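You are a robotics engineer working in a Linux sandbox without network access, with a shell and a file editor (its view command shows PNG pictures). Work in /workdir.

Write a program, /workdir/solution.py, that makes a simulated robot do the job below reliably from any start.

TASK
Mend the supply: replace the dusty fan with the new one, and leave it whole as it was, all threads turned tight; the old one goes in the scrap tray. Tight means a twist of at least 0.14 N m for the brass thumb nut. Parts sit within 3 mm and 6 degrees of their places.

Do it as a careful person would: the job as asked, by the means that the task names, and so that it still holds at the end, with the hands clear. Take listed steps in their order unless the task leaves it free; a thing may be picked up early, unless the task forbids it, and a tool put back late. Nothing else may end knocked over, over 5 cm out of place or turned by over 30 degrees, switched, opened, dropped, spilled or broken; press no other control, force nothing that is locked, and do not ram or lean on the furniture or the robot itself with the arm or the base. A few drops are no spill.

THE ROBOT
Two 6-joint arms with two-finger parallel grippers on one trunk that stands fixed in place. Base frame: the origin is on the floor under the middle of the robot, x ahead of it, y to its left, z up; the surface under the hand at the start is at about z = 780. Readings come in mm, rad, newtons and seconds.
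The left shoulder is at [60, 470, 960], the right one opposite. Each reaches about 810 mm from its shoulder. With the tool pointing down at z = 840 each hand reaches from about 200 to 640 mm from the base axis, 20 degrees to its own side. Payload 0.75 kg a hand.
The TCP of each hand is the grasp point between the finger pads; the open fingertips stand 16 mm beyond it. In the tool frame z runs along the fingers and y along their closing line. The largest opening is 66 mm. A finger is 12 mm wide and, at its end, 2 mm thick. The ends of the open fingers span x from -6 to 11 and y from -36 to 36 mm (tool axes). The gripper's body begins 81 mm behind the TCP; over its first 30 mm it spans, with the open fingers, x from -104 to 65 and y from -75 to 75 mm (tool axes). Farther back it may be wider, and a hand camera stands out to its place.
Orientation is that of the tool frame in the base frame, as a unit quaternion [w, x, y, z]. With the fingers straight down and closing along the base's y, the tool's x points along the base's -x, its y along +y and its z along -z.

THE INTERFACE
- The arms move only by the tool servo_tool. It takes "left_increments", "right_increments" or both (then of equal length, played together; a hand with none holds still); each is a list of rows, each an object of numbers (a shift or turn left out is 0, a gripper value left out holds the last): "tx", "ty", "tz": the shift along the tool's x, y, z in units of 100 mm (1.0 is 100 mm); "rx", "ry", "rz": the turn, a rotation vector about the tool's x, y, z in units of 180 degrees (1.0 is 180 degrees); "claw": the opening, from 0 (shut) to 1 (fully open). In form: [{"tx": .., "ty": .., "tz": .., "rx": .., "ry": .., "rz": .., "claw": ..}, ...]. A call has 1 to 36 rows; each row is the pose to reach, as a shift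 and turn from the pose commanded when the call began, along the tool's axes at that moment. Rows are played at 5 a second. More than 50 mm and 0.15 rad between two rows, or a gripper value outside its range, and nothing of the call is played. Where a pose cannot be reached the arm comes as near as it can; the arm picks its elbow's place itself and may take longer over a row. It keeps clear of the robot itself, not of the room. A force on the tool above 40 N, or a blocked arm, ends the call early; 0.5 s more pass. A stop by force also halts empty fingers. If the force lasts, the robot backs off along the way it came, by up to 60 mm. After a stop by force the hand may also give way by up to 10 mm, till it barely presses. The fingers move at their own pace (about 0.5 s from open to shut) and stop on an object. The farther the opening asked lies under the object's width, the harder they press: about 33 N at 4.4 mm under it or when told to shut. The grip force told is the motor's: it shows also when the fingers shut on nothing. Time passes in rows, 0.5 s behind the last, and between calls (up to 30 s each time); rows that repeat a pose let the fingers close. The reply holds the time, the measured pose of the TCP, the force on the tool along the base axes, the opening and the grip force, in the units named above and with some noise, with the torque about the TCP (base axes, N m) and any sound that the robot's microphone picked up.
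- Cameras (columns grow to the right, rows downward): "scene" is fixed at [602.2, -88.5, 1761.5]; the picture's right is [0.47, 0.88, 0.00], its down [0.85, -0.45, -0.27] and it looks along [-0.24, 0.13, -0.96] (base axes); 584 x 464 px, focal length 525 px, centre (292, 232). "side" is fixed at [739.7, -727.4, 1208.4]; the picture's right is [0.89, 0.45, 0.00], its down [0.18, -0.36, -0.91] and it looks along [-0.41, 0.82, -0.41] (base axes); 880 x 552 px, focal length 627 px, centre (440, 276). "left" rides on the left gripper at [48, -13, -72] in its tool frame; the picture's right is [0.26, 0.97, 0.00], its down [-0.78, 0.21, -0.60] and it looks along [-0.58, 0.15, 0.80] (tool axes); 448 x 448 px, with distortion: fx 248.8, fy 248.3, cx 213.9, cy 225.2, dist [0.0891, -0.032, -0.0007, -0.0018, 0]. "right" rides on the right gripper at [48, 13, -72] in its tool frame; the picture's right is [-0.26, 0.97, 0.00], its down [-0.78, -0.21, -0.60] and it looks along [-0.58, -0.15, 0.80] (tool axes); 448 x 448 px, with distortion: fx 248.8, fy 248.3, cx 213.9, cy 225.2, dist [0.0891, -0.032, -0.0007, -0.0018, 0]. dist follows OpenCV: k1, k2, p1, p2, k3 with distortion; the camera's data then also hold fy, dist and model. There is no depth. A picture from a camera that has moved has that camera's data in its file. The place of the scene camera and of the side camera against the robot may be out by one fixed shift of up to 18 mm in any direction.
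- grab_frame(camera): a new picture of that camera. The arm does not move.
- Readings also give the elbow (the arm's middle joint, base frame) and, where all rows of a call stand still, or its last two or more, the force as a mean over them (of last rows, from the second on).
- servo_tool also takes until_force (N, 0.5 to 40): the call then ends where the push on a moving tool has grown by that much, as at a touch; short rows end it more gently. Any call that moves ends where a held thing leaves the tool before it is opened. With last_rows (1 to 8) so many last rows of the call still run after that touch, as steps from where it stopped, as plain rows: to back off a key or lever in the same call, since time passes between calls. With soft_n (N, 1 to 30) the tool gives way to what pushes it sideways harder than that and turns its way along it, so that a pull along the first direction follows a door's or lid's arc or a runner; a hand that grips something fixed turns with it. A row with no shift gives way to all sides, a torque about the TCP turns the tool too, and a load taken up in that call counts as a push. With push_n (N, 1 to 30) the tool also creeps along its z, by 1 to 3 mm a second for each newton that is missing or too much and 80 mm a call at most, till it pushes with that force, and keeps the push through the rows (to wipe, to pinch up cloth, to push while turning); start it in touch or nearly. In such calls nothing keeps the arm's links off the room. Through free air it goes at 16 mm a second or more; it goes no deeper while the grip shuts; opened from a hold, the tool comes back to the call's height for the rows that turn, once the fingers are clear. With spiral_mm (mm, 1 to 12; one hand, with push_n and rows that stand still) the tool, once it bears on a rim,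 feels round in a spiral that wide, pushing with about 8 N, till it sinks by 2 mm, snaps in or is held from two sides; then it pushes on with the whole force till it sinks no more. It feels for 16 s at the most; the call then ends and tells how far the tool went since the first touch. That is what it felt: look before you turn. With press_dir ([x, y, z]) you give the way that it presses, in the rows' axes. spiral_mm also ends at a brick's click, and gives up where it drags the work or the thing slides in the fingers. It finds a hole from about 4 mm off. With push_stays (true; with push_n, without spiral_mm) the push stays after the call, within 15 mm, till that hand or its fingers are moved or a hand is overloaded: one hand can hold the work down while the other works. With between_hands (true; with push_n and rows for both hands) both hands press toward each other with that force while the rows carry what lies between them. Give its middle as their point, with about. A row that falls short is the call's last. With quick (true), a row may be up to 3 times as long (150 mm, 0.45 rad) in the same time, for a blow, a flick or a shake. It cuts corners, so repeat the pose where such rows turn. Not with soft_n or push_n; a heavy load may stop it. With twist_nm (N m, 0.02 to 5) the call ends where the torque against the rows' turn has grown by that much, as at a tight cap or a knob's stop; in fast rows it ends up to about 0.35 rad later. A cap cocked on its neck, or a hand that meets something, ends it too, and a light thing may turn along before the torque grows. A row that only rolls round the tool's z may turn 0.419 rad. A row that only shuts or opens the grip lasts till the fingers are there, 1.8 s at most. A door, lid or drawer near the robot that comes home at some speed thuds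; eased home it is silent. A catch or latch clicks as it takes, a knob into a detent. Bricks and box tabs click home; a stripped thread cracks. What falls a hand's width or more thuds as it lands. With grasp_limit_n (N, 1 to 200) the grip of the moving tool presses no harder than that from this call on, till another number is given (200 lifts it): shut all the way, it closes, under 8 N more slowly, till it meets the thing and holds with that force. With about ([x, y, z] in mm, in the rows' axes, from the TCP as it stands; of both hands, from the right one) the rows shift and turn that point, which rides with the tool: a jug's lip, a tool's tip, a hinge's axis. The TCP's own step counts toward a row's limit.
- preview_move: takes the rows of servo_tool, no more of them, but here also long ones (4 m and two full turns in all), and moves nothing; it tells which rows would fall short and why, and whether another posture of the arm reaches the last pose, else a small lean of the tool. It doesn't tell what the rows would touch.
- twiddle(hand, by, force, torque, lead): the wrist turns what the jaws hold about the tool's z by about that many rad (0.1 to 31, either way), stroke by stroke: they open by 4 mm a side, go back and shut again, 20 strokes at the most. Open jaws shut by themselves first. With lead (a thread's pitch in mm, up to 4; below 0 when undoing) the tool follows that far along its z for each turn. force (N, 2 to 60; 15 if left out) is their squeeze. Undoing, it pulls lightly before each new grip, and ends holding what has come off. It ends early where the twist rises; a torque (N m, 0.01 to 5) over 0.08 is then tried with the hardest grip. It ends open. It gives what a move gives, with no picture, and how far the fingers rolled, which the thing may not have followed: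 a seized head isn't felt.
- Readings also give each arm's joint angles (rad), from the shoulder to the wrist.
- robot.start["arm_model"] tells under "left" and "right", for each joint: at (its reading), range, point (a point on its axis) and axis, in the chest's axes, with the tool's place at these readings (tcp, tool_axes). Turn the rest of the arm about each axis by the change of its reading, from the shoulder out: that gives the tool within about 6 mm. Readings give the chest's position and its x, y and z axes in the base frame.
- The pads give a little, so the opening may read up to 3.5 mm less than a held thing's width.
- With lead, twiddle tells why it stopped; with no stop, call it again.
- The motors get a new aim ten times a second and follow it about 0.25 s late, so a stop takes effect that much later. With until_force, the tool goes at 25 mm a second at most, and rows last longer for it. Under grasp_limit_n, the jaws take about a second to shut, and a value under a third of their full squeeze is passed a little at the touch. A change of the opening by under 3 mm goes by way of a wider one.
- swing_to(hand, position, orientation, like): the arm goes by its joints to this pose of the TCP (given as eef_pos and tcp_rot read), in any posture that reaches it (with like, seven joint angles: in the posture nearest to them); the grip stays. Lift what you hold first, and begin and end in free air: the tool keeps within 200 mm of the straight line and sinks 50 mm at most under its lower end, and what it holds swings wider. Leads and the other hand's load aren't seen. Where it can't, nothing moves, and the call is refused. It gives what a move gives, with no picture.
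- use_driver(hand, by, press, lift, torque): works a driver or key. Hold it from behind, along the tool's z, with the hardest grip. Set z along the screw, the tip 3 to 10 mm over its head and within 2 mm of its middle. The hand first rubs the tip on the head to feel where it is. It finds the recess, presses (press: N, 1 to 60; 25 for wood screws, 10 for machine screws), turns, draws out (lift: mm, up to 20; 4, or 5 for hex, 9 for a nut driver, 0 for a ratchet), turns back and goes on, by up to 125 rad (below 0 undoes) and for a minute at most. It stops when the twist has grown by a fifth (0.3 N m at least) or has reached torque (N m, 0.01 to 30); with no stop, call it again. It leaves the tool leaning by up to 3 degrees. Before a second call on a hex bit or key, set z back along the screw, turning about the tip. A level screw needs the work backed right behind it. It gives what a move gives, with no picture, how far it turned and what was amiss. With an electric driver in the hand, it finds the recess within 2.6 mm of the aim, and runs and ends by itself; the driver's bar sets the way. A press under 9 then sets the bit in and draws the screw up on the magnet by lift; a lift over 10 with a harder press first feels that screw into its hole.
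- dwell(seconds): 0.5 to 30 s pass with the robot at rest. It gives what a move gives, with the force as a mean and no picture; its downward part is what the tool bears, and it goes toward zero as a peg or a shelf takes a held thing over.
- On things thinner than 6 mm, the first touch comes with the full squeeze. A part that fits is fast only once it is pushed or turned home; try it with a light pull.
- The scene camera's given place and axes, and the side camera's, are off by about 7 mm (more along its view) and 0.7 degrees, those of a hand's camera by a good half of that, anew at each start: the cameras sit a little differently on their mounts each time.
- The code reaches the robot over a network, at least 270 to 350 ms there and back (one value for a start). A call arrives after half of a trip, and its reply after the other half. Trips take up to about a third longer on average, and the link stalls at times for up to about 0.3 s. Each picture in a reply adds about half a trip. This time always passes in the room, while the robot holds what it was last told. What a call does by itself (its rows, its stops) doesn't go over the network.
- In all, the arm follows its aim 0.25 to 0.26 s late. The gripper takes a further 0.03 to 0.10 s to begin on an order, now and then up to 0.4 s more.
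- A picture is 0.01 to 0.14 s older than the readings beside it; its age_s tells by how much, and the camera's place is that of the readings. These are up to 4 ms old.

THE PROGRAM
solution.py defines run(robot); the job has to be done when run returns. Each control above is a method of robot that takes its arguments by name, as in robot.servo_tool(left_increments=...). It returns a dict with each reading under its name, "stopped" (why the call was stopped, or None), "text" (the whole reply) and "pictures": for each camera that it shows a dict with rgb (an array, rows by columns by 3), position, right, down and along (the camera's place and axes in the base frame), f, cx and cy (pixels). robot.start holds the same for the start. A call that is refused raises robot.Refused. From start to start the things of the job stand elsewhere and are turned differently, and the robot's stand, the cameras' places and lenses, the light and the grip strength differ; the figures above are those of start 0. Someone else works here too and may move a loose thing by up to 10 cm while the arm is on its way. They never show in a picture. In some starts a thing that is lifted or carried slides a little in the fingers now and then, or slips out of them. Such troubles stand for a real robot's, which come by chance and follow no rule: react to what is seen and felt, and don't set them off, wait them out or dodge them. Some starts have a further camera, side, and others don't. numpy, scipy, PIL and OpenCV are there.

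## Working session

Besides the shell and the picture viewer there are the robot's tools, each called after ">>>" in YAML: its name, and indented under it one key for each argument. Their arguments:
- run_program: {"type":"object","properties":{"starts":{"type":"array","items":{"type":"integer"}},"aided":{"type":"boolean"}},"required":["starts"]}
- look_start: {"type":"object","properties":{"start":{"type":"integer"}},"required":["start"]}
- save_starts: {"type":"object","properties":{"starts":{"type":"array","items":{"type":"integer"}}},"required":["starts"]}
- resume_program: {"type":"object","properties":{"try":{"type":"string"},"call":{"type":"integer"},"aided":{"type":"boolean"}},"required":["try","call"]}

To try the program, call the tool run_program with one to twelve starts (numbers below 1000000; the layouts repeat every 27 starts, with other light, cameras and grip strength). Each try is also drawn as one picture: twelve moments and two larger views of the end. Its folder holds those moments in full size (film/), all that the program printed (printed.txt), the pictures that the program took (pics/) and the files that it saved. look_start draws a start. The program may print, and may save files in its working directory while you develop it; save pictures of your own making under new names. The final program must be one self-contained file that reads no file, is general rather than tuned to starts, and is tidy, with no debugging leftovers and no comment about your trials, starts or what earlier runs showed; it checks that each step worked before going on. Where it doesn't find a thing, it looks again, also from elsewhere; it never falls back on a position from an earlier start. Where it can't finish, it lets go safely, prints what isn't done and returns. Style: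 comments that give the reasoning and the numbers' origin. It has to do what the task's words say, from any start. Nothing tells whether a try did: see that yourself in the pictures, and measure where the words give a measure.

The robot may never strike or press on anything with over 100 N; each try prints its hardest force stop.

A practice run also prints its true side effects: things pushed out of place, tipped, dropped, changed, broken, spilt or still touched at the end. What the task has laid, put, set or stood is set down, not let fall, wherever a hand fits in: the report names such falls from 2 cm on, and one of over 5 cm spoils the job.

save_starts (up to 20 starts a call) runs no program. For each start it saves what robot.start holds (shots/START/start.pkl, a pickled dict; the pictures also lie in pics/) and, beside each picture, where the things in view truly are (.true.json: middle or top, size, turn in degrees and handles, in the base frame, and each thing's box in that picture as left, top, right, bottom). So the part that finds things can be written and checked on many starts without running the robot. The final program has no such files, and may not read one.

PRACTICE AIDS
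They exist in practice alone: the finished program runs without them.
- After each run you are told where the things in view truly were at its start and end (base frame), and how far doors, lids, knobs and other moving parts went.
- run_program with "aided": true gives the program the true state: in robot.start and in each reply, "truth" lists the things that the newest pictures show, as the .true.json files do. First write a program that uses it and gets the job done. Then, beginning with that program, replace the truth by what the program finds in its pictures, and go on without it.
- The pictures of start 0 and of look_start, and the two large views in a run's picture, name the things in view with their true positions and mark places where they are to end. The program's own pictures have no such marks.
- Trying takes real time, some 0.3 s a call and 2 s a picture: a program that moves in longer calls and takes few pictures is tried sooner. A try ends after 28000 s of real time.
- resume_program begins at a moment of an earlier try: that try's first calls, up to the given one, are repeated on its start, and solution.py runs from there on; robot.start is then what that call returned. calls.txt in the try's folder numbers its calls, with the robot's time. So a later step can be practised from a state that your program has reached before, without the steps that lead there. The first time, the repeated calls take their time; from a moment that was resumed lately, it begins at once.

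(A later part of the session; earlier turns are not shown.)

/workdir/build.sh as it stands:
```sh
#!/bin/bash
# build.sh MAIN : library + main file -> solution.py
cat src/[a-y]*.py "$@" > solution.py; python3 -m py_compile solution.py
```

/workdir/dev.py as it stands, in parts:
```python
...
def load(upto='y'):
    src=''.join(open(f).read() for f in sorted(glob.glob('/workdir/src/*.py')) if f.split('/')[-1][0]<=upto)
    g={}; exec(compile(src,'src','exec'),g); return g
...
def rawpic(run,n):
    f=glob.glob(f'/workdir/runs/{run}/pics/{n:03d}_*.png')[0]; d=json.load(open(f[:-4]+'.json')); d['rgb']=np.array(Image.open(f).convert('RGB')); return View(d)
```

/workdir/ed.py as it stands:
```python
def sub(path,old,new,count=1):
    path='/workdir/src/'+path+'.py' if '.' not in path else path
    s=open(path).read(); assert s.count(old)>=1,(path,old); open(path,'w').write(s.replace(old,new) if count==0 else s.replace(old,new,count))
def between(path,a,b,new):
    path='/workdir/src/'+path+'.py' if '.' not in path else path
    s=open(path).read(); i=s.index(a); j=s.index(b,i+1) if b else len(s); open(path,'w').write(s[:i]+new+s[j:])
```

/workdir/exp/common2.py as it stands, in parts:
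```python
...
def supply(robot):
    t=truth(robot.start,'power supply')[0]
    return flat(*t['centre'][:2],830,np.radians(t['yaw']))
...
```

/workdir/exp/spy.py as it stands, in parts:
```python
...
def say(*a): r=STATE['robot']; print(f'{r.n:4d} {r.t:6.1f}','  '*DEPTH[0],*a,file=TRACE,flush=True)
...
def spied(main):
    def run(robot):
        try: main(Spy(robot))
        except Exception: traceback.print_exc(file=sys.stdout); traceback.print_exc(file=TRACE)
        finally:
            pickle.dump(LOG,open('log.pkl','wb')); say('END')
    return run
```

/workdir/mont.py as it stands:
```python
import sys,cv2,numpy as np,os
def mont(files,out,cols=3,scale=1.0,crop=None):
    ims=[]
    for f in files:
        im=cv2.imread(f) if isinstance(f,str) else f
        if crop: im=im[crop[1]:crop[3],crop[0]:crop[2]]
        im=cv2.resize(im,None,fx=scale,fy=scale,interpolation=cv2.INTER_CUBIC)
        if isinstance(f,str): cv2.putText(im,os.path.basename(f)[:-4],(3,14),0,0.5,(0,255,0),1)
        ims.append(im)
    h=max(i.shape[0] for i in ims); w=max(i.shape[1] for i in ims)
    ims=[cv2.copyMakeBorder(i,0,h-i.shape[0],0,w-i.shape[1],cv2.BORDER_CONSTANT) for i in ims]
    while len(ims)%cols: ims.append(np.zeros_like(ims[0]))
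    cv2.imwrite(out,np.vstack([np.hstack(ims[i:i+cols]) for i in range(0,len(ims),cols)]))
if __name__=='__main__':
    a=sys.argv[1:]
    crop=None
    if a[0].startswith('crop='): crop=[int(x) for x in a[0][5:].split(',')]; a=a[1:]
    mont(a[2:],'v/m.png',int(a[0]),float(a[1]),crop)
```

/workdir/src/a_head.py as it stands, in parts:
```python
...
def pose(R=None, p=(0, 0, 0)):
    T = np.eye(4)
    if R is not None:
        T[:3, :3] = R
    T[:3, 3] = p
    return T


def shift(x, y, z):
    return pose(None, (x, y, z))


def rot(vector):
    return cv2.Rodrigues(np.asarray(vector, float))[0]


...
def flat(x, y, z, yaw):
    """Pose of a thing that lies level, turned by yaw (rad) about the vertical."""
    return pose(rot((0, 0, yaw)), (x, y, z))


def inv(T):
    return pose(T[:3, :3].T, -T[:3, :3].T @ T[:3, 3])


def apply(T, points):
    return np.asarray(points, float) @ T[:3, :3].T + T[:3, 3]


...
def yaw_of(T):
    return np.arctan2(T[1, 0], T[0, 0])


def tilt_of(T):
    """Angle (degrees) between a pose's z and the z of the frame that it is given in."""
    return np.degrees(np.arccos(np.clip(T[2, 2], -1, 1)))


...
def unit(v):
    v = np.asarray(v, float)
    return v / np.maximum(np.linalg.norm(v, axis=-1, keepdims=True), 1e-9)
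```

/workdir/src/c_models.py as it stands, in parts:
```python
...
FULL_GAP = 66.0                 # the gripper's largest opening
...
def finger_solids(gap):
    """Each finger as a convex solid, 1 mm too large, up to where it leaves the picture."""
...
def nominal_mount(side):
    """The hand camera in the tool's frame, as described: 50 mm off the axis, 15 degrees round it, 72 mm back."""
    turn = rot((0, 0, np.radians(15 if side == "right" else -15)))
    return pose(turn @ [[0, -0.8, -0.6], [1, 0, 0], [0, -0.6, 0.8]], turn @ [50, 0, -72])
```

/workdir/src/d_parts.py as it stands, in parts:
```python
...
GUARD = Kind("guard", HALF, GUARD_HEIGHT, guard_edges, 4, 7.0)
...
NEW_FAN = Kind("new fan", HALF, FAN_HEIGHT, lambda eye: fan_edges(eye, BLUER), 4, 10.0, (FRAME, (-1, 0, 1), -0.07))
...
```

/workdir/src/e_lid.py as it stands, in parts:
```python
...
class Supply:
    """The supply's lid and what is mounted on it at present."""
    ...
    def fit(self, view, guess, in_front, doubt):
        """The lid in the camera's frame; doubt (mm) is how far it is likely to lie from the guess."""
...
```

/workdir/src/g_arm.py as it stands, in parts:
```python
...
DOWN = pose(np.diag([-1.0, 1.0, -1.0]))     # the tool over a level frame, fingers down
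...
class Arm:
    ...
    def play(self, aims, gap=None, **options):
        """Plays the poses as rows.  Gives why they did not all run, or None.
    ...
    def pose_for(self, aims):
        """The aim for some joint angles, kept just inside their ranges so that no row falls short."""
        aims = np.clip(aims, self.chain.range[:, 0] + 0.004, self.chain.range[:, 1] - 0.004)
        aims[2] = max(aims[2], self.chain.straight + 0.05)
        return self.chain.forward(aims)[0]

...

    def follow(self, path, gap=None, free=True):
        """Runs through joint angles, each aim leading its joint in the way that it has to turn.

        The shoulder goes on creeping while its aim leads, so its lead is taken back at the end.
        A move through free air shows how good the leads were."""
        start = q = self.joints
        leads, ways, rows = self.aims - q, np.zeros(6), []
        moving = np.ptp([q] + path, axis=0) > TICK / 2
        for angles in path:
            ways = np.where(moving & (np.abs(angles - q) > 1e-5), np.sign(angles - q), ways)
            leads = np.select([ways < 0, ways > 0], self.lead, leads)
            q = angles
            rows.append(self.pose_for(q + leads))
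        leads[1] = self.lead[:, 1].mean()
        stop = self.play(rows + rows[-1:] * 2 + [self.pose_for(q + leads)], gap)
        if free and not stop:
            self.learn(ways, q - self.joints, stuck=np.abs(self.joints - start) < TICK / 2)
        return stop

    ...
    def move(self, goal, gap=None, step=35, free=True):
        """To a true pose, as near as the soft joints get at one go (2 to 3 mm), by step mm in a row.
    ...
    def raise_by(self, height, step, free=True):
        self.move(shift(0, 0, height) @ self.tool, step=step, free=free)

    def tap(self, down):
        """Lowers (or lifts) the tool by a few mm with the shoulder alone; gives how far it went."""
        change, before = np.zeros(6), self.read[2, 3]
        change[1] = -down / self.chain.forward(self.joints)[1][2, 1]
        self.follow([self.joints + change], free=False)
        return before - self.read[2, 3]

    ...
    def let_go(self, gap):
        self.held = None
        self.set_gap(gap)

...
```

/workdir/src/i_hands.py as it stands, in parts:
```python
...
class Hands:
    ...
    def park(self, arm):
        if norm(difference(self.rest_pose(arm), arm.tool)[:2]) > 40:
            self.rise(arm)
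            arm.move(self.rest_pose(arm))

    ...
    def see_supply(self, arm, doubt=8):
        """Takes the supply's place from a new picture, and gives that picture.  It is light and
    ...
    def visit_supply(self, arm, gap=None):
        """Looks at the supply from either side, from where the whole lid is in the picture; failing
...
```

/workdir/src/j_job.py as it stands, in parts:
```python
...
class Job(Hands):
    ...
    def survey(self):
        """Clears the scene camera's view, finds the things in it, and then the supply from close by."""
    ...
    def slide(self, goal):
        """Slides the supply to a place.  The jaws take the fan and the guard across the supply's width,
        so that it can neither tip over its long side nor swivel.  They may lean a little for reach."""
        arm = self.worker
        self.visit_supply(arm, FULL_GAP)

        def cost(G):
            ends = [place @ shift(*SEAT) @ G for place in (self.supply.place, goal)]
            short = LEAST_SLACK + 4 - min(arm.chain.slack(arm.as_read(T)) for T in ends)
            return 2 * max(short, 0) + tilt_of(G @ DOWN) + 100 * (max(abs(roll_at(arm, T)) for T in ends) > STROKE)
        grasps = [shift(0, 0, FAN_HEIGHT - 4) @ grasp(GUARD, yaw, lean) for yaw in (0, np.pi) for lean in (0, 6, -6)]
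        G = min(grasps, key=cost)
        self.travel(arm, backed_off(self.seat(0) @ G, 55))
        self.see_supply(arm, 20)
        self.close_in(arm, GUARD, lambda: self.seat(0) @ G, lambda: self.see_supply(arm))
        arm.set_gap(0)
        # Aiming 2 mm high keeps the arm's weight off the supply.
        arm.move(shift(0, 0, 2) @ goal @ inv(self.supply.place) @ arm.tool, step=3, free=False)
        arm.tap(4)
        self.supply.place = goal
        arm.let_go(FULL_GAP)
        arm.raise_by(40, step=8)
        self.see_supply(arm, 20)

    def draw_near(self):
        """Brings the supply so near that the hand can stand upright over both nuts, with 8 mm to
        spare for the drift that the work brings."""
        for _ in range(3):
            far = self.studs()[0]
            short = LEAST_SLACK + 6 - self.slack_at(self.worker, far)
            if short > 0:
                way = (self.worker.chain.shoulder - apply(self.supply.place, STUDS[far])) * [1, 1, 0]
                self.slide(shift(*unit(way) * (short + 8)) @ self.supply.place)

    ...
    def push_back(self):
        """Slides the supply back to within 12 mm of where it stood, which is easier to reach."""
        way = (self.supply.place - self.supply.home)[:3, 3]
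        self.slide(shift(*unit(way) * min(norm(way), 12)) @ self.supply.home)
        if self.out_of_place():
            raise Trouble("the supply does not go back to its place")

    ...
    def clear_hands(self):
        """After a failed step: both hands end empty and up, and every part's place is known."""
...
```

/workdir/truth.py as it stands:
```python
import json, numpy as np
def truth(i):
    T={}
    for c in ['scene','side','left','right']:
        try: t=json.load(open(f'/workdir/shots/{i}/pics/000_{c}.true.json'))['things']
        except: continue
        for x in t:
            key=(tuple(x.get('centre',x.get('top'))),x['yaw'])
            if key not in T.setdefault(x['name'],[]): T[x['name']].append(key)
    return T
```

View /workdir/v/m.png

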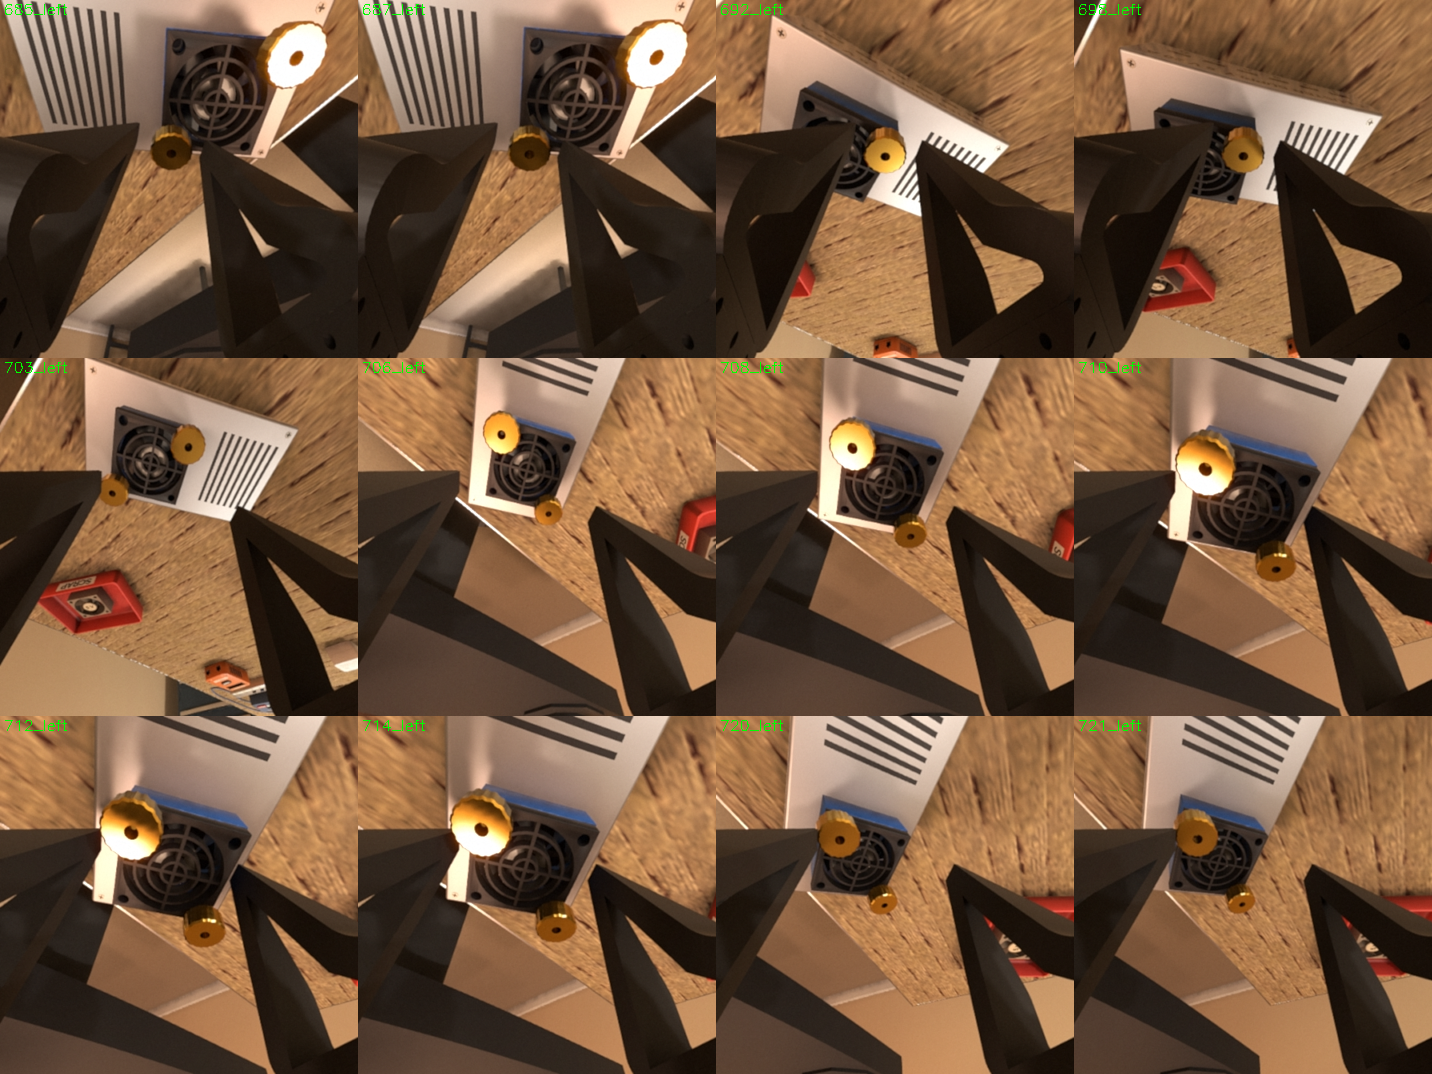

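```bash
cd /workdir; P=runs/023_start138/pics; python3 mont.py 8 0.42 $(ls $P/*left.png | awk 'NR%6==0' | head -56); cat dev.py | head -60
```

```text
import glob,pickle,cv2,numpy as np,mont
from truth import truth
np.set_printoptions(precision=2,suppress=True,linewidth=200)
def load(upto='y'):
    src=''.join(open(f).read() for f in sorted(glob.glob('/workdir/src/*.py')) if f.split('/')[-1][0]<=upto)
    g={}; exec(compile(src,'src','exec'),g); return g
globals().update({k:v for k,v in load().items() if not k.startswith('__')})
def start(i): return pickle.load(open(f'/workdir/shots/{i}/start.pkl','rb'))
def draw(view,fits,s=2,gamma=0.8,box=None):
    im=cv2.resize((255*view.rgb[:,:,::-1]**gamma).astype('u1'),None,fx=s,fy=s,interpolation=cv2.INTER_CUBIC)
    for f in fits:
        if f is None: continue
        for p,ok in zip(view.project(apply(f.T,f.edges.points)),f.agrees):
            cv2.circle(im,tuple((((p+.5)*s-.5)*16).round().astype(int)),14,(0,255,0) if ok else (0,0,255),-1,cv2.LINE_AA,4)
    if box: im=im[box[1]*s:box[3]*s,box[0]*s:box[2]*s]
    return im
def deg(v): return np.r_[v[:3],np.degrees(v[3:])]
def rectify(view,T,x0,x1,y0,y1,s=8,z=0,gamma=1):
    X,Y=np.meshgrid(np.arange(x0,x1,1/s),np.arange(y1,y0,-1/s))
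    q=view.project(apply(T,np.stack([X,Y,0*X+z],-1))).astype('f4')
    im=cv2.remap((255*view.rgb[:,:,::-1]**gamma).astype('u1'),q,None,cv2.INTER_CUBIC)
    st=5 if s>=10 else 10
    for x in range(-200,201,st):
        cv2.line(im,(int((x-x0)*s),0),(int((x-x0)*s),10),(0,255,0)); cv2.putText(im,str(x),(int((x-x0)*s),22),0,.4,(0,255,0))
        cv2.line(im,(0,int((y1-x)*s)),(10,int((y1-x)*s)),(0,255,0)); cv2.putText(im,str(x),(12,int((y1-x)*s)),0,.4,(0,255,0))
    return im
def log(run): return pickle.load(open(f'/workdir/runs/{run}/log.pkl','rb'))
def pic(L,n):
    l=[l for l in L if l['name']=='grab_frame' and l['n']>=n][0]
    return l,View(list(l['r']['pictures'].values())[0])
def show(run,ns,box=None,s=1,cols=3,gamma=0.8):
    L=log(run) if isinstance(run,str) else run; ims=[]
    for n in ns:
        l,v=pic(L,n); im=draw(v,[],s=s,gamma=gamma,box=box).copy(); cv2.putText(im,str(l['n']),(3,14),0,.5,(0,255,0)); ims.append(im)
    mont.mont(ims,'/workdir/v/m.png',cols,1)

import json,os,functools
from PIL import Image
@functools.lru_cache(64)
def frames(run):
    """call number -> (log entry, png path)"""
    L=log(run); G=[l for l in L if l['name']=='grab_frame']
    files=sorted(f for f in glob.glob(f'/workdir/runs/{run}/pics/*.png') if not os.path.basename(f).startswith('000_'))
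    assert len(files)==len(G),(len(files),len(G))
    return {l['n']:(l,f) for l,f in zip(G,files)}
def pic(run,n):
    F=frames(run); n=min(k for k in F if k>=n); l,f=F[n]
    p=dict(list(l['r']['pictures'].values())[0]); p['rgb']=np.array(Image.open(f).convert('RGB'))
    return l,View(p)
def show(items,box=None,s=1,cols=3,gamma=0.8):
    ims=[]
    for run,n in items:
        l,v=pic(run,n); im=draw(v,[],s=s,gamma=gamma,box=box).copy(); cv2.putText(im,f"{run[-7:]} {l['n']}",(3,14),0,.5,(0,255,0)); ims.append(im)
    mont.mont(ims,'/workdir/v/m.png',cols,1)
KINDS={k.name:k for k in (NUT,GUARD,OLD_FAN,NEW_FAN,TRAY)}
def refit(l,v):
    """the logged fits of a picture, as Fit objects for drawing"""
    out=[]
    for f in l.get('fits',[]):
        fingers=[apply(f['mount'],s) for s in finger_solids(f['gap'])]
```

View /workdir/runs/023_start138/film.png

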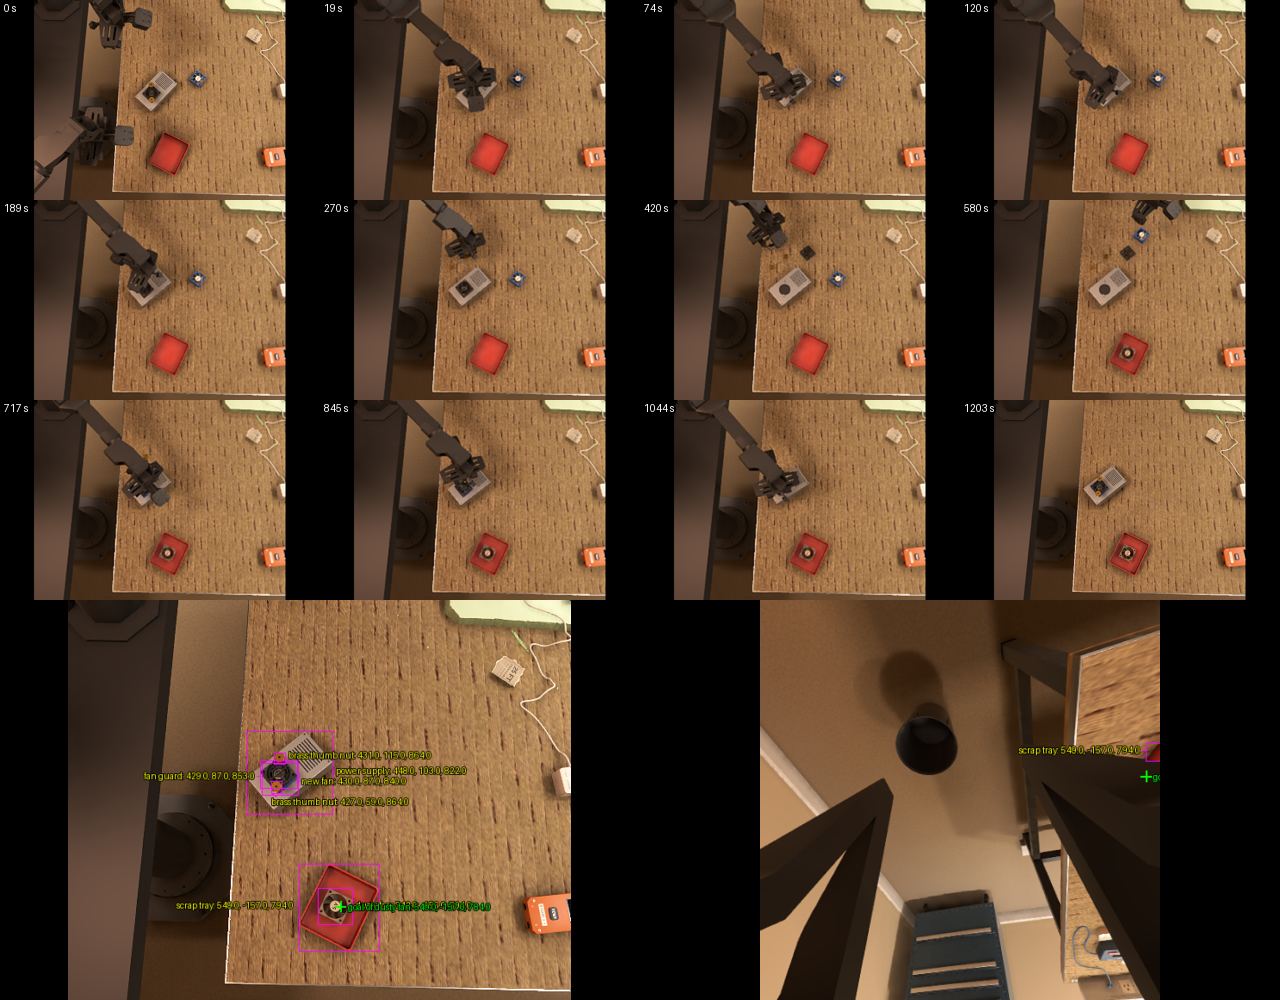

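```bash
cd /workdir; for d in runs/025_start138 runs/025_start28; do grep -A1 -B7 -E "tap 4.0" $d/trace.txt | grep -E "move|tap" | cut -c1-130 | awk 'NR<=40' | grep -B1 tap | grep -v "^--"; grep SLIDE $d/trace.txt | cut -c1-70; done
```

```text
  26   41.5    move l [481.  44. 865.] miss [ 1.3  9.2 -2.1 -0.1 -0.2  1.2] slack 11 lead [-41 -11]
  28   43.7    tap 4.0 -> 0.1
  64   95.7    move l [488.  45. 867.] miss [-2.1  4.4 -2.2 -0.7 -0.9  1.2] slack 13 lead [-40  -9]
  66   98.0    tap 4.0 -> 0.0
  88  133.7    move l [464.  75. 865.] miss [-3.  -3.5 -1.9 -0.3  0.  -1.4] slack 44 lead [-41  -7]
  90  135.9    tap 4.0 -> 0.1
 114  173.6    move l [474.  45. 864.] miss [ 4.   5.9 -2.1  0.1 -0.3  1.5] slack 11 lead [-40  -6]
 116  175.8    tap 4.0 -> 0.1
 142  215.3    move l [459.  58. 864.] miss [ 5.2  3.7 -1.9  0.1 -0.3 -0.7] slack 30 lead [-46 -13]
 144  217.8    tap 4.0 -> 0.6
 166  253.3    move l [497.  63. 863.] miss [-15.1 -11.8  -1.8  -0.6   0.2  -0.4] slack 13 lead [-43 -10]
 168  255.6    tap 4.0 -> 0.1
 202  306.4    move l [462.  68. 865.] miss [ 0.6 -1.6 -1.8 -0.2 -0.4 -1.2] slack 37 lead [-31   0]
 204  308.6    tap 4.0 -> 0.5
 234  353.4    move l [480.  44. 863.] miss [-2.4  4.3 -1.6  0.4  0.4  1.6] slack 12 lead [-39  -6]
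 236  355.8    tap 4.0 -> 0.1
  32   48.1  SLIDE want(lid) [11. 15.] 2 got [4. 9.] 1.0 nuts [0, 0] [
  70  102.3  SLIDE want(lid) [2. 7.] 1 got [1. 5.] 2.0 nuts [0, 0] [0,
  94  140.2  SLIDE want(lid) [ -9. -31.] -3 got [ -4. -29.] -5.0 nuts 
 120  180.2  SLIDE want(lid) [11. 27.] -3 got [ 5. 24.] -1.0 nuts [0, 
 148  222.1  SLIDE want(lid) [  7. -20.] 3 got [  1. -19.] 2.0 nuts [0
 172  260.0  SLIDE want(lid) [-22.  23.] 5 got [-2. 19.] 4.0 nuts [0, 
 208  313.0  SLIDE want(lid) [ -4. -26.] 1 got [ -2. -24.] -2.0 nuts [
 240  360.2  SLIDE want(lid) [ 8. 28.] 3 got [ 6. 20.] 4.0 nuts [0, 0]
  25   40.3    move r [441. -61. 864.] miss [-4.9  7.4 -1.8  0.4 -0.2  1.5] slack 45 lead [-40 -11]
  27   42.5    tap 4.0 -> 0.3
  49   76.4    move r [428. -50. 866.] miss [ 7.4 -4.7 -1.7  0.2 -0.4 -0.3] slack 45 lead [-39  -9]
  51   78.6    tap 4.0 -> 0.1
  73  114.3    move r [464. -49. 866.] miss [-11.9   5.   -2.4  -0.7   1.1   0.3] slack 23 lead [-35  -4]
  75  116.5    tap 4.0 -> 0.1
  99  154.3    move r [431. -53. 866.] miss [ 7.1 -4.1 -1.8  0.2 -0.5 -1.4] slack 47 lead [-41  -9]
 101  156.5    tap 4.0 -> 0.1
 125  193.5    move r [458. -52. 866.] miss [-11.6   5.7  -2.1  -0.7   0.9   1.3] slack 29 lead [-40  -8]
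 127  195.7    tap 4.0 -> 0.1
 151  233.2    move r [457. -54. 864.] miss [-10.8   7.   -2.1  -0.4   0.7   0.6] slack 30 lead [-42 -11]
 153  235.4    tap 4.0 -> 0.5
 175  270.2    move r [435. -58. 866.] miss [ 0.1  1.3 -2.2  0.3 -0.1 -0.7] slack 47 lead [-42  -8]
 177  272.4    tap 4.0 -> 0.0
 204  315.3    move r [426. -45. 867.] miss [ 2.7 -4.1 -2.2 -0.6  0.4  0. ] slack 43 lead [-38  -6]
 206  317.5    tap 4.0 -> 0.1
  31   47.0  SLIDE want(lid) [15.  9.] 0 got [13. -1.] 2.0 nuts [0, 0]
  55   82.9  SLIDE want(lid) [ 3. -8.] -1 got [1. 1.] -1.0 nuts [0, 0]
  79  121.1  SLIDE want(lid) [-22.  16.] 2 got [-17.   3.] 2.0 nuts [0
 105  160.9  SLIDE want(lid) [20. -9.] -1 got [18.  0.] -2.0 nuts [0, 
 131  200.2  SLIDE want(lid) [-17.  14.] -6 got [-13.  -0.] -4.0 nuts 
 157  239.8  SLIDE want(lid) [-3. 13.] -1 got [-0.  1.] 0.0 nuts [0, 0
 181  276.8  SLIDE want(lid) [16. -2.] 6 got [14. -3.] 6.0 nuts [0, 0]
 210  321.9  SLIDE want(lid) [ -2. -12.] -8 got [-1. -6.] -8.0 nuts [0
```

```bash
cd /workdir; grep -n "def rawpic" -A12 dev.py; for n in 665 670 681 687 692 698 703 706 714 720; do python3 - <<EOF
import json,glob
f=glob.glob('runs/023_start138/pics/${n}_left.json')
if f:
    d=json.load(open(f[0])); print($n,[round(x) for x in d['position']],[round(x,2) for x in d['along']])
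EOF
done; python3 -c "
from truth import truth
import json
print([ (t['name'],t.get('centre'),t['yaw']) for t in json.load(open('shots/3/pics/000_scene.true.json'))][:3])" 2>&1 | tail -1 | cut -c1-300
```

```text
79:def rawpic(run,n):
80-    f=glob.glob(f'/workdir/runs/{run}/pics/{n:03d}_*.png')[0]; d=json.load(open(f[:-4]+'.json')); d['rgb']=np.array(Image.open(f).convert('RGB')); return View(d)
681 [471, 87, 994] [-0.41, 0.38, -0.83]
687 [475, 84, 952] [-0.42, 0.38, -0.82]
692 [396, 140, 949] [0.53, -0.3, -0.79]
698 [402, 150, 948] [0.46, -0.42, -0.78]
703 [404, 128, 991] [0.49, -0.4, -0.77]
706 [462, 131, 988] [-0.35, -0.53, -0.77]
714 [465, 132, 932] [-0.36, -0.55, -0.76]
720 [485, 119, 971] [-0.24, -0.6, -0.76]
TypeError: string indices must be integers, not 'str'
```

```bash
cd /workdir; cat src/e_lid.py | sed -n 40,95p; cat > t84.py <<'EOF'
from dev import *
R='023_start138'
S=Supply(); S.parts=[NEW_FAN,GUARD]
import json
mount=inv(nominal_mount('left'))
for n in (703,706,714,720):
    v=rawpic(R,n); d=json.load(open(f'runs/{R}/pics/{n}_left.json'))
    C=pose(np.array([d['right'],d['down'],d['along']]).T,d['position'])
    tool=C@mount
    best=None
    for P in (flat(450,105,830,np.radians(-139)),flat(480,88,830,np.radians(-139))):
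        f=S.fit(v,inv(C)@P,[apply(mount,s) for s in finger_solids(66)],45)
        W=C@f.T; print(n,'tool',tool[:3,3].round(),'lean',round(tilt_of(tool@DOWN),1),'score',round(f.score,2),W[:3,3].round(),round(np.degrees(yaw_of(W))),'tilt',round(tilt_of(W),1),'tcp on lid',(inv(W)@tool)[:3,3].round())
EOF
python3 t84.py
```

```text
        """The edges that can be seen with the lid at T, and the mask of what hides the lid.
        Nuts, studs and the stack of fan and guard hide 1 mm more than their size."""
        upright = [drum(stud, NUT_RADIUS + 1, 26, 46) if i in self.nuts else drum(stud, 3, self.height, STUD_HEIGHT)
                   for i, stud in enumerate(STUDS)]
        above = in_front + [apply(T, solid) for solid in upright]
        seat, top, stack = shift(*SEAT), OPENING, []
        if self.parts:
            seat = shift(SEAT[0], 0, self.height - self.parts[-1].height)
            top = self.parts[-1].edges_from(inv(T @ seat)[:3, 3])
            top, stack = top.where(top.points[:, 2] > 0), [apply(T, box(-1, 51, -26, 26, 0, self.height + 1))]
        hidden, top = view.mask(above + stack), top.visible(view, T @ seat, view.mask(above))
        lid = LID.visible(view, T, hidden)
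        return lid.joined(top, seat, "top") if len(top.points) >= 20 else lid, hidden

    def refined(self, view, T, in_front):
        """The fit next to T.  The slots alone leave the tilt open, so it is held till the ends are found."""
        for tilt, reaches in ((0.3, (6, 4, 3)), (2, (3, 2, 1.5))):
            edges, hidden = self.edges_in(view, T, in_front)
            fit = fit_edges(view, edges, T, (20, 20, 20, tilt, tilt, 5), reaches=reaches)
            T = fit.T
        pattern = slot_pattern(view, T, hidden)
        marks = dict(fit.marks(), **({} if pattern is None else {"pattern": pattern}))
        # The lid's lines are all alike, so it takes three kinds of them; the top part alone fixes a place.
        enough = len(marks) + ("top" in marks) >= 3 and fit.count >= 60
        fit.score = float(np.mean(list(marks.values()))) if enough else 0.0
        return fit

    def fit(self, view, guess, in_front, doubt):
        """The lid in the camera's frame; doubt (mm) is how far it is likely to lie from the guess."""
        best = None
        for reach in (0, doubt, 2 * doubt + 20):
            for T in self.searched(view, guess, in_front, reach) if reach else [guess]:
                fit = self.refined(view, T, in_front)
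                best = fit if best is None or fit.score > best.score else best
                if best.score >= SURE:
                    return best
            # The best fit may have slipped by one slot.
            neighbours = [self.refined(view, best.T @ shift(x, 0, 0), in_front) for x in (-6, 6)]
            best = max([best] + neighbours, key=lambda fit: fit.score)
            if best.score >= SURE:
                break
        return best

    def searched(self, view, guess, in_front, reach):
        """The best places within reach (mm) of the guess, in turn by the lid and by its top part.
        A wide search also allows for 12 degrees of turn and 20 mm of height."""
        edges = self.edges_in(view, guess, in_front)[0]
        turns = np.radians(np.arange(-1, 1.1, 0.25 if reach > 15 else 0.5) * (12 if reach > 15 else 5))
        rises = np.arange(-1, 1.1, 0.25) * min(reach, 20)
        poses = [guess @ shift(*SEAT) @ flat(0, 0, rise, turn) @ shift(*-SEAT) for turn in turns for rise in rises]
        lists = []
        for part, height in ((edges.group != "top", 0), (edges.group == "top", self.height)):
            if part.sum() > 30:
                chart = Chart(view, guess @ shift(0, 0, height), 100 + reach, view.mask(in_front))
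                lists.append(chart.search(edges.where(part), poses, reach, 4))
        return [T for rank in zip(*lists) for T in rank]
703 tool [445.  94. 922.] lean 3.4 score 0.95 [451.  97. 827.] -142 tilt 4.0 tcp on lid [10.  5. 94.]
703 tool [445.  94. 922.] lean 3.4 score 0.93 [451.  97. 827.] -142 tilt 4.1 tcp on lid [10.  5. 94.]
706 tool [433.  86. 918.] lean 3.7 score 0.92 [454. 100. 826.] -142 tilt 4.4 tcp on lid [30.  3. 91.]
706 tool [433.  86. 918.] lean 3.7 score 0.92 [454. 100. 826.] -142 tilt 4.4 tcp on lid [30.  3. 91.]
714 tool [435.  86. 864.] lean 4.7 score 0.94 [455. 104. 827.] -142 tilt 4.0 tcp on lid [28.  3. 36.]
714 tool [435.  86. 864.] lean 4.7 score 0.93 [455. 104. 827.] -142 tilt 4.1 tcp on lid [28.  3. 36.]
720 tool [465.  68. 902.] lean 3.7 score 0.55 [459.  92. 830.] -134 tilt 3.2 tcp on lid [12. 17. 73.]
720 tool [465.  68. 902.] lean 3.7 score 0.6 [456.  87. 836.] -134 tilt 3.6 tcp on lid [11. 20. 66.]
```

```bash
cd /workdir; python3 - <<'EOF'
from ed import *
between('j_job',"        # Aiming 2 mm high keeps the arm's weight off the supply.","    def draw_near(self):",'''        # Aiming 2 mm high keeps the arm's weight off the supply.  The drag holds the soft arm back by
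        # up to 20 mm, so a second move aims beyond the goal by what the first fell short.
        grip, beyond = inv(self.supply.place) @ arm.tool, np.zeros(2)
        for _ in range(2):
            arm.move(shift(*beyond, 2) @ goal @ grip, step=3, free=False)
            beyond = np.clip((goal @ grip - arm.tool)[:2, 3], -20, 20)
        arm.relax()
        arm.tap(4)
        reached = arm.tool @ inv(grip)
        self.supply.place = flat(*reached[:2, 3], goal[2, 3], yaw_of(reached))
        arm.let_go(FULL_GAP)
        arm.raise_by(40, step=8)
        self.see_supply(arm, 20)

''')
sub('g_arm','''    def follow(self, path''','''    def relax(self):
        """Takes the aim back to where the joints are, so that the hand does not spring when it lets go."""
        self.play([self.pose_for(self.joints + self.lead.mean(0))] * 3)

    def follow(self, path''')
EOF
sed -n '/def slide/,/def draw_near/p' src/j_job.py; cat ed.py
cat > exp/e16.py <<'EOF'
def main(robot):
    j=Job(robot); j.survey(); a=j.worker; rng=np.random.default_rng(int(abs(j.supply.place[0,3])*100))
    def state():
        T=robot.grab_frame(camera=a.side)['truth']; S=[t for t in T if 'supply' in t['name']][0]
        return np.array(S['centre'][:2]),S['yaw'],S.get('tilt'),[round((t['yaw']-S['yaw']+180)%360-180) for t in T if 'nut' in t['name']]
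    h=state(); G=[]
    def note(tag):
        s=state(); G.append(f'{tag} {(s[0]-h[0]).round()} {s[1]-h[1]:.0f} t{s[2]}')
    relax=a.relax
    def rl():
        note('moved'); relax(); note('relaxed')
    a.relax=rl
    for k in range(3):
        for out in (1,0):
            G.clear(); note('before')
            try:
                if out:
                    way=unit((a.chain.shoulder-j.supply.home[:3,3])*[1,1,0]); way=rot((0,0,rng.uniform(-.7,.7)))@way
                    goal=shift(*way*46)@j.supply.home@flat(0,0,0,rng.uniform(-.25,.25)); G.append(f'want {(way[:2]*46).round()}')
                    j.slide(goal)
                else: j.push_back()
            except Trouble as e: G.append(f'TROUBLE {e}'); j.clear_hands(); j.visit_supply(a,66)
            note('end'); say('SLIDE','out' if out else 'back',' | '.join(G),'believed',(j.supply.place-j.supply.home)[:2,3].round(),state()[3])
    for arm in j.arms: j.park(arm)
run=spied(main)
EOF
./build.sh exp/spy.py exp/e16.py
```

```text
    def slide(self, goal):
        """Slides the supply to a place.  The jaws take the fan and the guard across the supply's width,
        so that it can neither tip over its long side nor swivel.  They may lean a little for reach."""
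        arm = self.worker
        self.visit_supply(arm, FULL_GAP)

        def cost(G):
            ends = [place @ shift(*SEAT) @ G for place in (self.supply.place, goal)]
            short = LEAST_SLACK + 4 - min(arm.chain.slack(arm.as_read(T)) for T in ends)
            return 2 * max(short, 0) + tilt_of(G @ DOWN) + 100 * (max(abs(roll_at(arm, T)) for T in ends) > STROKE)
        grasps = [shift(0, 0, FAN_HEIGHT - 4) @ grasp(GUARD, yaw, lean) for yaw in (0, np.pi) for lean in (0, 6, -6)]
        G = min(grasps, key=cost)
        self.travel(arm, backed_off(self.seat(0) @ G, 55))
        self.see_supply(arm, 20)
        self.close_in(arm, GUARD, lambda: self.seat(0) @ G, lambda: self.see_supply(arm))
        arm.set_gap(0)
        # Aiming 2 mm high keeps the arm's weight off the supply.  The drag holds the soft arm back by
        # up to 20 mm, so a second move aims beyond the goal by what the first fell short.
        grip, beyond = inv(self.supply.place) @ arm.tool, np.zeros(2)
        for _ in range(2):
            arm.move(shift(*beyond, 2) @ goal @ grip, step=3, free=False)
            beyond = np.clip((goal @ grip - arm.tool)[:2, 3], -20, 20)
        arm.relax()
        arm.tap(4)
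        reached = arm.tool @ inv(grip)
        self.supply.place = flat(*reached[:2, 3], goal[2, 3], yaw_of(reached))
        arm.let_go(FULL_GAP)
        arm.raise_by(40, step=8)
        self.see_supply(arm, 20)

    def draw_near(self):
def sub(path,old,new,count=1):
    path='/workdir/src/'+path+'.py' if '.' not in path else path
    s=open(path).read(); assert s.count(old)>=1,(path,old); open(path,'w').write(s.replace(old,new) if count==0 else s.replace(old,new,count))
def between(path,a,b,new):
    path='/workdir/src/'+path+'.py' if '.' not in path else path
    s=open(path).read(); i=s.index(a); j=s.index(b,i+1) if b else len(s); open(path,'w').write(s[:i]+new+s[j:])
```

>>> run_program:
  starts: [138,111,84,28,134,139]
  aided: true

```text
start 138: the program ran to its end; ended at 269 s after 167 calls; force stops 0; side effects: none; picture: runs/026_start138/film.png
truly, at the start (base frame, mm): power supply middle [493.0, 83.0, 822.0], turned -131.0 degrees; new fan middle [662.0, 143.0, 790.0], turned -126.0 degrees; fan guard middle [476.0, 64.0, 853.0], turned -131.0 degrees; brass thumb nut middle [475.0, 92.0, 864.0], turned -131.0 degrees; brass thumb nut middle [478.0, 36.0, 864.0], turned -131.0 degrees; dusty fan middle [476.0, 64.0, 840.0], turned -131.0 degrees; scrap top [549.0, -157.0, 784.0], turned -115.0 degrees; scrap tray middle [549.0, -157.0, 794.0], turned -115.0 degrees
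truly, at the end (base frame, mm): power supply middle [477.0, 79.0, 822.0], turned -132.0 degrees; new fan middle [662.0, 143.0, 790.0], turned -126.0 degrees; fan guard middle [460.0, 61.0, 853.0], turned -132.0 degrees; brass thumb nut middle [459.0, 89.0, 864.0], turned -132.0 degrees; brass thumb nut middle [462.0, 32.0, 864.0], turned -132.0 degrees; dusty fan middle [460.0, 61.0, 840.0], turned -132.0 degrees; scrap top [549.0, -157.0, 784.0], turned -115.0 degrees; scrap tray middle [549.0, -157.0, 794.0], turned -115.0 degrees

start 111: the program ran to its end; ended at 278 s after 174 calls; force stops 0; side effects: none; picture: runs/026_start111/film.png
truly, at the start (base frame, mm): power supply middle [493.0, 83.0, 822.0], turned -131.0 degrees; new fan middle [662.0, 143.0, 790.0], turned -126.0 degrees; fan guard middle [476.0, 64.0, 853.0], turned -131.0 degrees; brass thumb nut middle [475.0, 92.0, 864.0], turned -131.0 degrees; brass thumb nut middle [478.0, 36.0, 864.0], turned -131.0 degrees; dusty fan middle [476.0, 64.0, 840.0], turned -131.0 degrees; scrap top [549.0, -157.0, 784.0], turned -115.0 degrees; scrap tray middle [549.0, -157.0, 794.0], turned -115.0 degrees
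truly, at the end (base frame, mm): power supply middle [484.0, 88.0, 822.0], turned -133.0 degrees; new fan middle [662.0, 143.0, 790.0], turned -126.0 degrees; fan guard middle [467.0, 70.0, 853.0], turned -133.0 degrees; brass thumb nut middle [466.0, 98.0, 864.0], turned -133.0 degrees; brass thumb nut middle [468.0, 41.0, 864.0], turned -133.0 degrees; dusty fan middle [467.0, 70.0, 840.0], turned -133.0 degrees; scrap top [549.0, -157.0, 784.0], turned -115.0 degrees; scrap tray middle [549.0, -157.0, 794.0], turned -115.0 degrees

start 84: the program ran to its end; ended at 274 s after 174 calls; force stops 0; side effects: none; picture: runs/026_start84/film.png
truly, at the start (base frame, mm): power supply middle [493.0, 83.0, 822.0], turned -131.0 degrees; new fan middle [662.0, 143.0, 790.0], turned -126.0 degrees; fan guard middle [476.0, 64.0, 853.0], turned -131.0 degrees; brass thumb nut middle [475.0, 92.0, 864.0], turned -131.0 degrees; brass thumb nut middle [478.0, 36.0, 864.0], turned -131.0 degrees; dusty fan middle [476.0, 64.0, 840.0], turned -131.0 degrees; scrap top [549.0, -157.0, 784.0], turned -115.0 degrees; scrap tray middle [549.0, -157.0, 794.0], turned -115.0 degrees
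truly, at the end (base frame, mm): power supply middle [493.0, 99.0, 822.0], turned -130.0 degrees; new fan middle [662.0, 143.0, 790.0], turned -126.0 degrees; fan guard middle [477.0, 80.0, 853.0], turned -130.0 degrees; brass thumb nut middle [474.0, 108.0, 864.0], turned -130.0 degrees; brass thumb nut middle [480.0, 52.0, 864.0], turned -129.0 degrees; dusty fan middle [477.0, 80.0, 840.0], turned -130.0 degrees; scrap top [549.0, -157.0, 784.0], turned -115.0 degrees; scrap tray middle [549.0, -157.0, 794.0], turned -115.0 degrees

start 28: the program ran to its end; ended at 283 s after 176 calls; force stops 0; side effects: none; picture: runs/026_start28/film.png
truly, at the start (base frame, mm): power supply middle [464.0, -31.0, 822.0], turned -135.0 degrees; new fan middle [420.0, 131.0, 790.0], turned 144.0 degrees; fan guard middle [446.0, -49.0, 853.0], turned -135.0 degrees; brass thumb nut middle [446.0, -20.0, 864.0], turned -135.0 degrees; brass thumb nut middle [446.0, -77.0, 864.0], turned -135.0 degrees; dusty fan middle [446.0, -49.0, 840.0], turned -135.0 degrees; scrap top [369.0, -222.0, 784.0], turned -57.0 degrees; scrap tray middle [369.0, -222.0, 794.0], turned -57.0 degrees
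truly, at the end (base frame, mm): power supply middle [460.0, -44.0, 822.0], turned -136.0 degrees; new fan middle [420.0, 131.0, 790.0], turned 144.0 degrees; fan guard middle [442.0, -61.0, 853.0], turned -136.0 degrees; brass thumb nut middle [442.0, -33.0, 864.0], turned -136.0 degrees; brass thumb nut middle [442.0, -90.0, 864.0], turned -136.0 degrees; dusty fan middle [442.0, -61.0, 840.0], turned -136.0 degrees; scrap top [369.0, -222.0, 784.0], turned -57.0 degrees; scrap tray middle [369.0, -222.0, 794.0], turned -57.0 degrees
truly, parts that move: test key slides from 0 (shut) to 2 (open) mm: -0 at the start, -0 to -0 on the way, -0 at the end

start 134: the program ran to its end; ended at 258 s after 173 calls; force stops 0; side effects: none; picture: runs/026_start134/film.png
truly, at the start (base frame, mm): power supply middle [448.0, 96.0, 822.0], turned -106.0 degrees; new fan middle [463.0, 232.0, 790.0], turned 49.0 degrees; fan guard middle [441.0, 72.0, 853.0], turned -106.0 degrees; brass thumb nut middle [427.0, 97.0, 864.0], turned -106.0 degrees; brass thumb nut middle [454.0, 48.0, 864.0], turned -106.0 degrees; dusty fan middle [441.0, 72.0, 840.0], turned -106.0 degrees; scrap top [482.0, -126.0, 784.0], turned -120.0 degrees; scrap tray middle [482.0, -126.0, 794.0], turned -120.0 degrees
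truly, at the end (base frame, mm): power supply middle [436.0, 101.0, 822.0], turned -106.0 degrees; new fan middle [463.0, 232.0, 790.0], turned 49.0 degrees; fan guard middle [429.0, 77.0, 853.0], turned -106.0 degrees; brass thumb nut middle [415.0, 102.0, 864.0], turned -106.0 degrees; brass thumb nut middle [443.0, 52.0, 864.0], turned -106.0 degrees; dusty fan middle [429.0, 77.0, 840.0], turned -106.0 degrees; scrap top [482.0, -126.0, 784.0], turned -120.0 degrees; scrap tray middle [482.0, -126.0, 794.0], turned -120.0 degrees

start 139: the program ran to its end; ended at 273 s after 179 calls; force stops 0; side effects: none; picture: runs/026_start139/film.png
truly, at the start (base frame, mm): power supply middle [392.0, -16.0, 822.0], turned -114.0 degrees; new fan middle [614.0, 200.0, 790.0], turned -148.0 degrees; fan guard middle [382.0, -38.0, 853.0], turned -114.0 degrees; brass thumb nut middle [372.0, -12.0, 864.0], turned -114.0 degrees; brass thumb nut middle [391.0, -65.0, 864.0], turned -114.0 degrees; dusty fan middle [382.0, -38.0, 840.0], turned -114.0 degrees; scrap top [569.0, -55.0, 784.0], turned 150.0 degrees; scrap tray middle [569.0, -55.0, 794.0], turned 150.0 degrees
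truly, at the end (base frame, mm): power supply middle [376.0, -21.0, 822.0], turned -113.0 degrees; new fan middle [614.0, 200.0, 790.0], turned -148.0 degrees; fan guard middle [366.0, -44.0, 853.0], turned -113.0 degrees; brass thumb nut middle [356.0, -18.0, 864.0], turned -113.0 degrees; brass thumb nut middle [377.0, -70.0, 864.0], turned -113.0 degrees; dusty fan middle [366.0, -44.0, 840.0], turned -113.0 degrees; scrap top [569.0, -55.0, 784.0], turned 150.0 degrees
```

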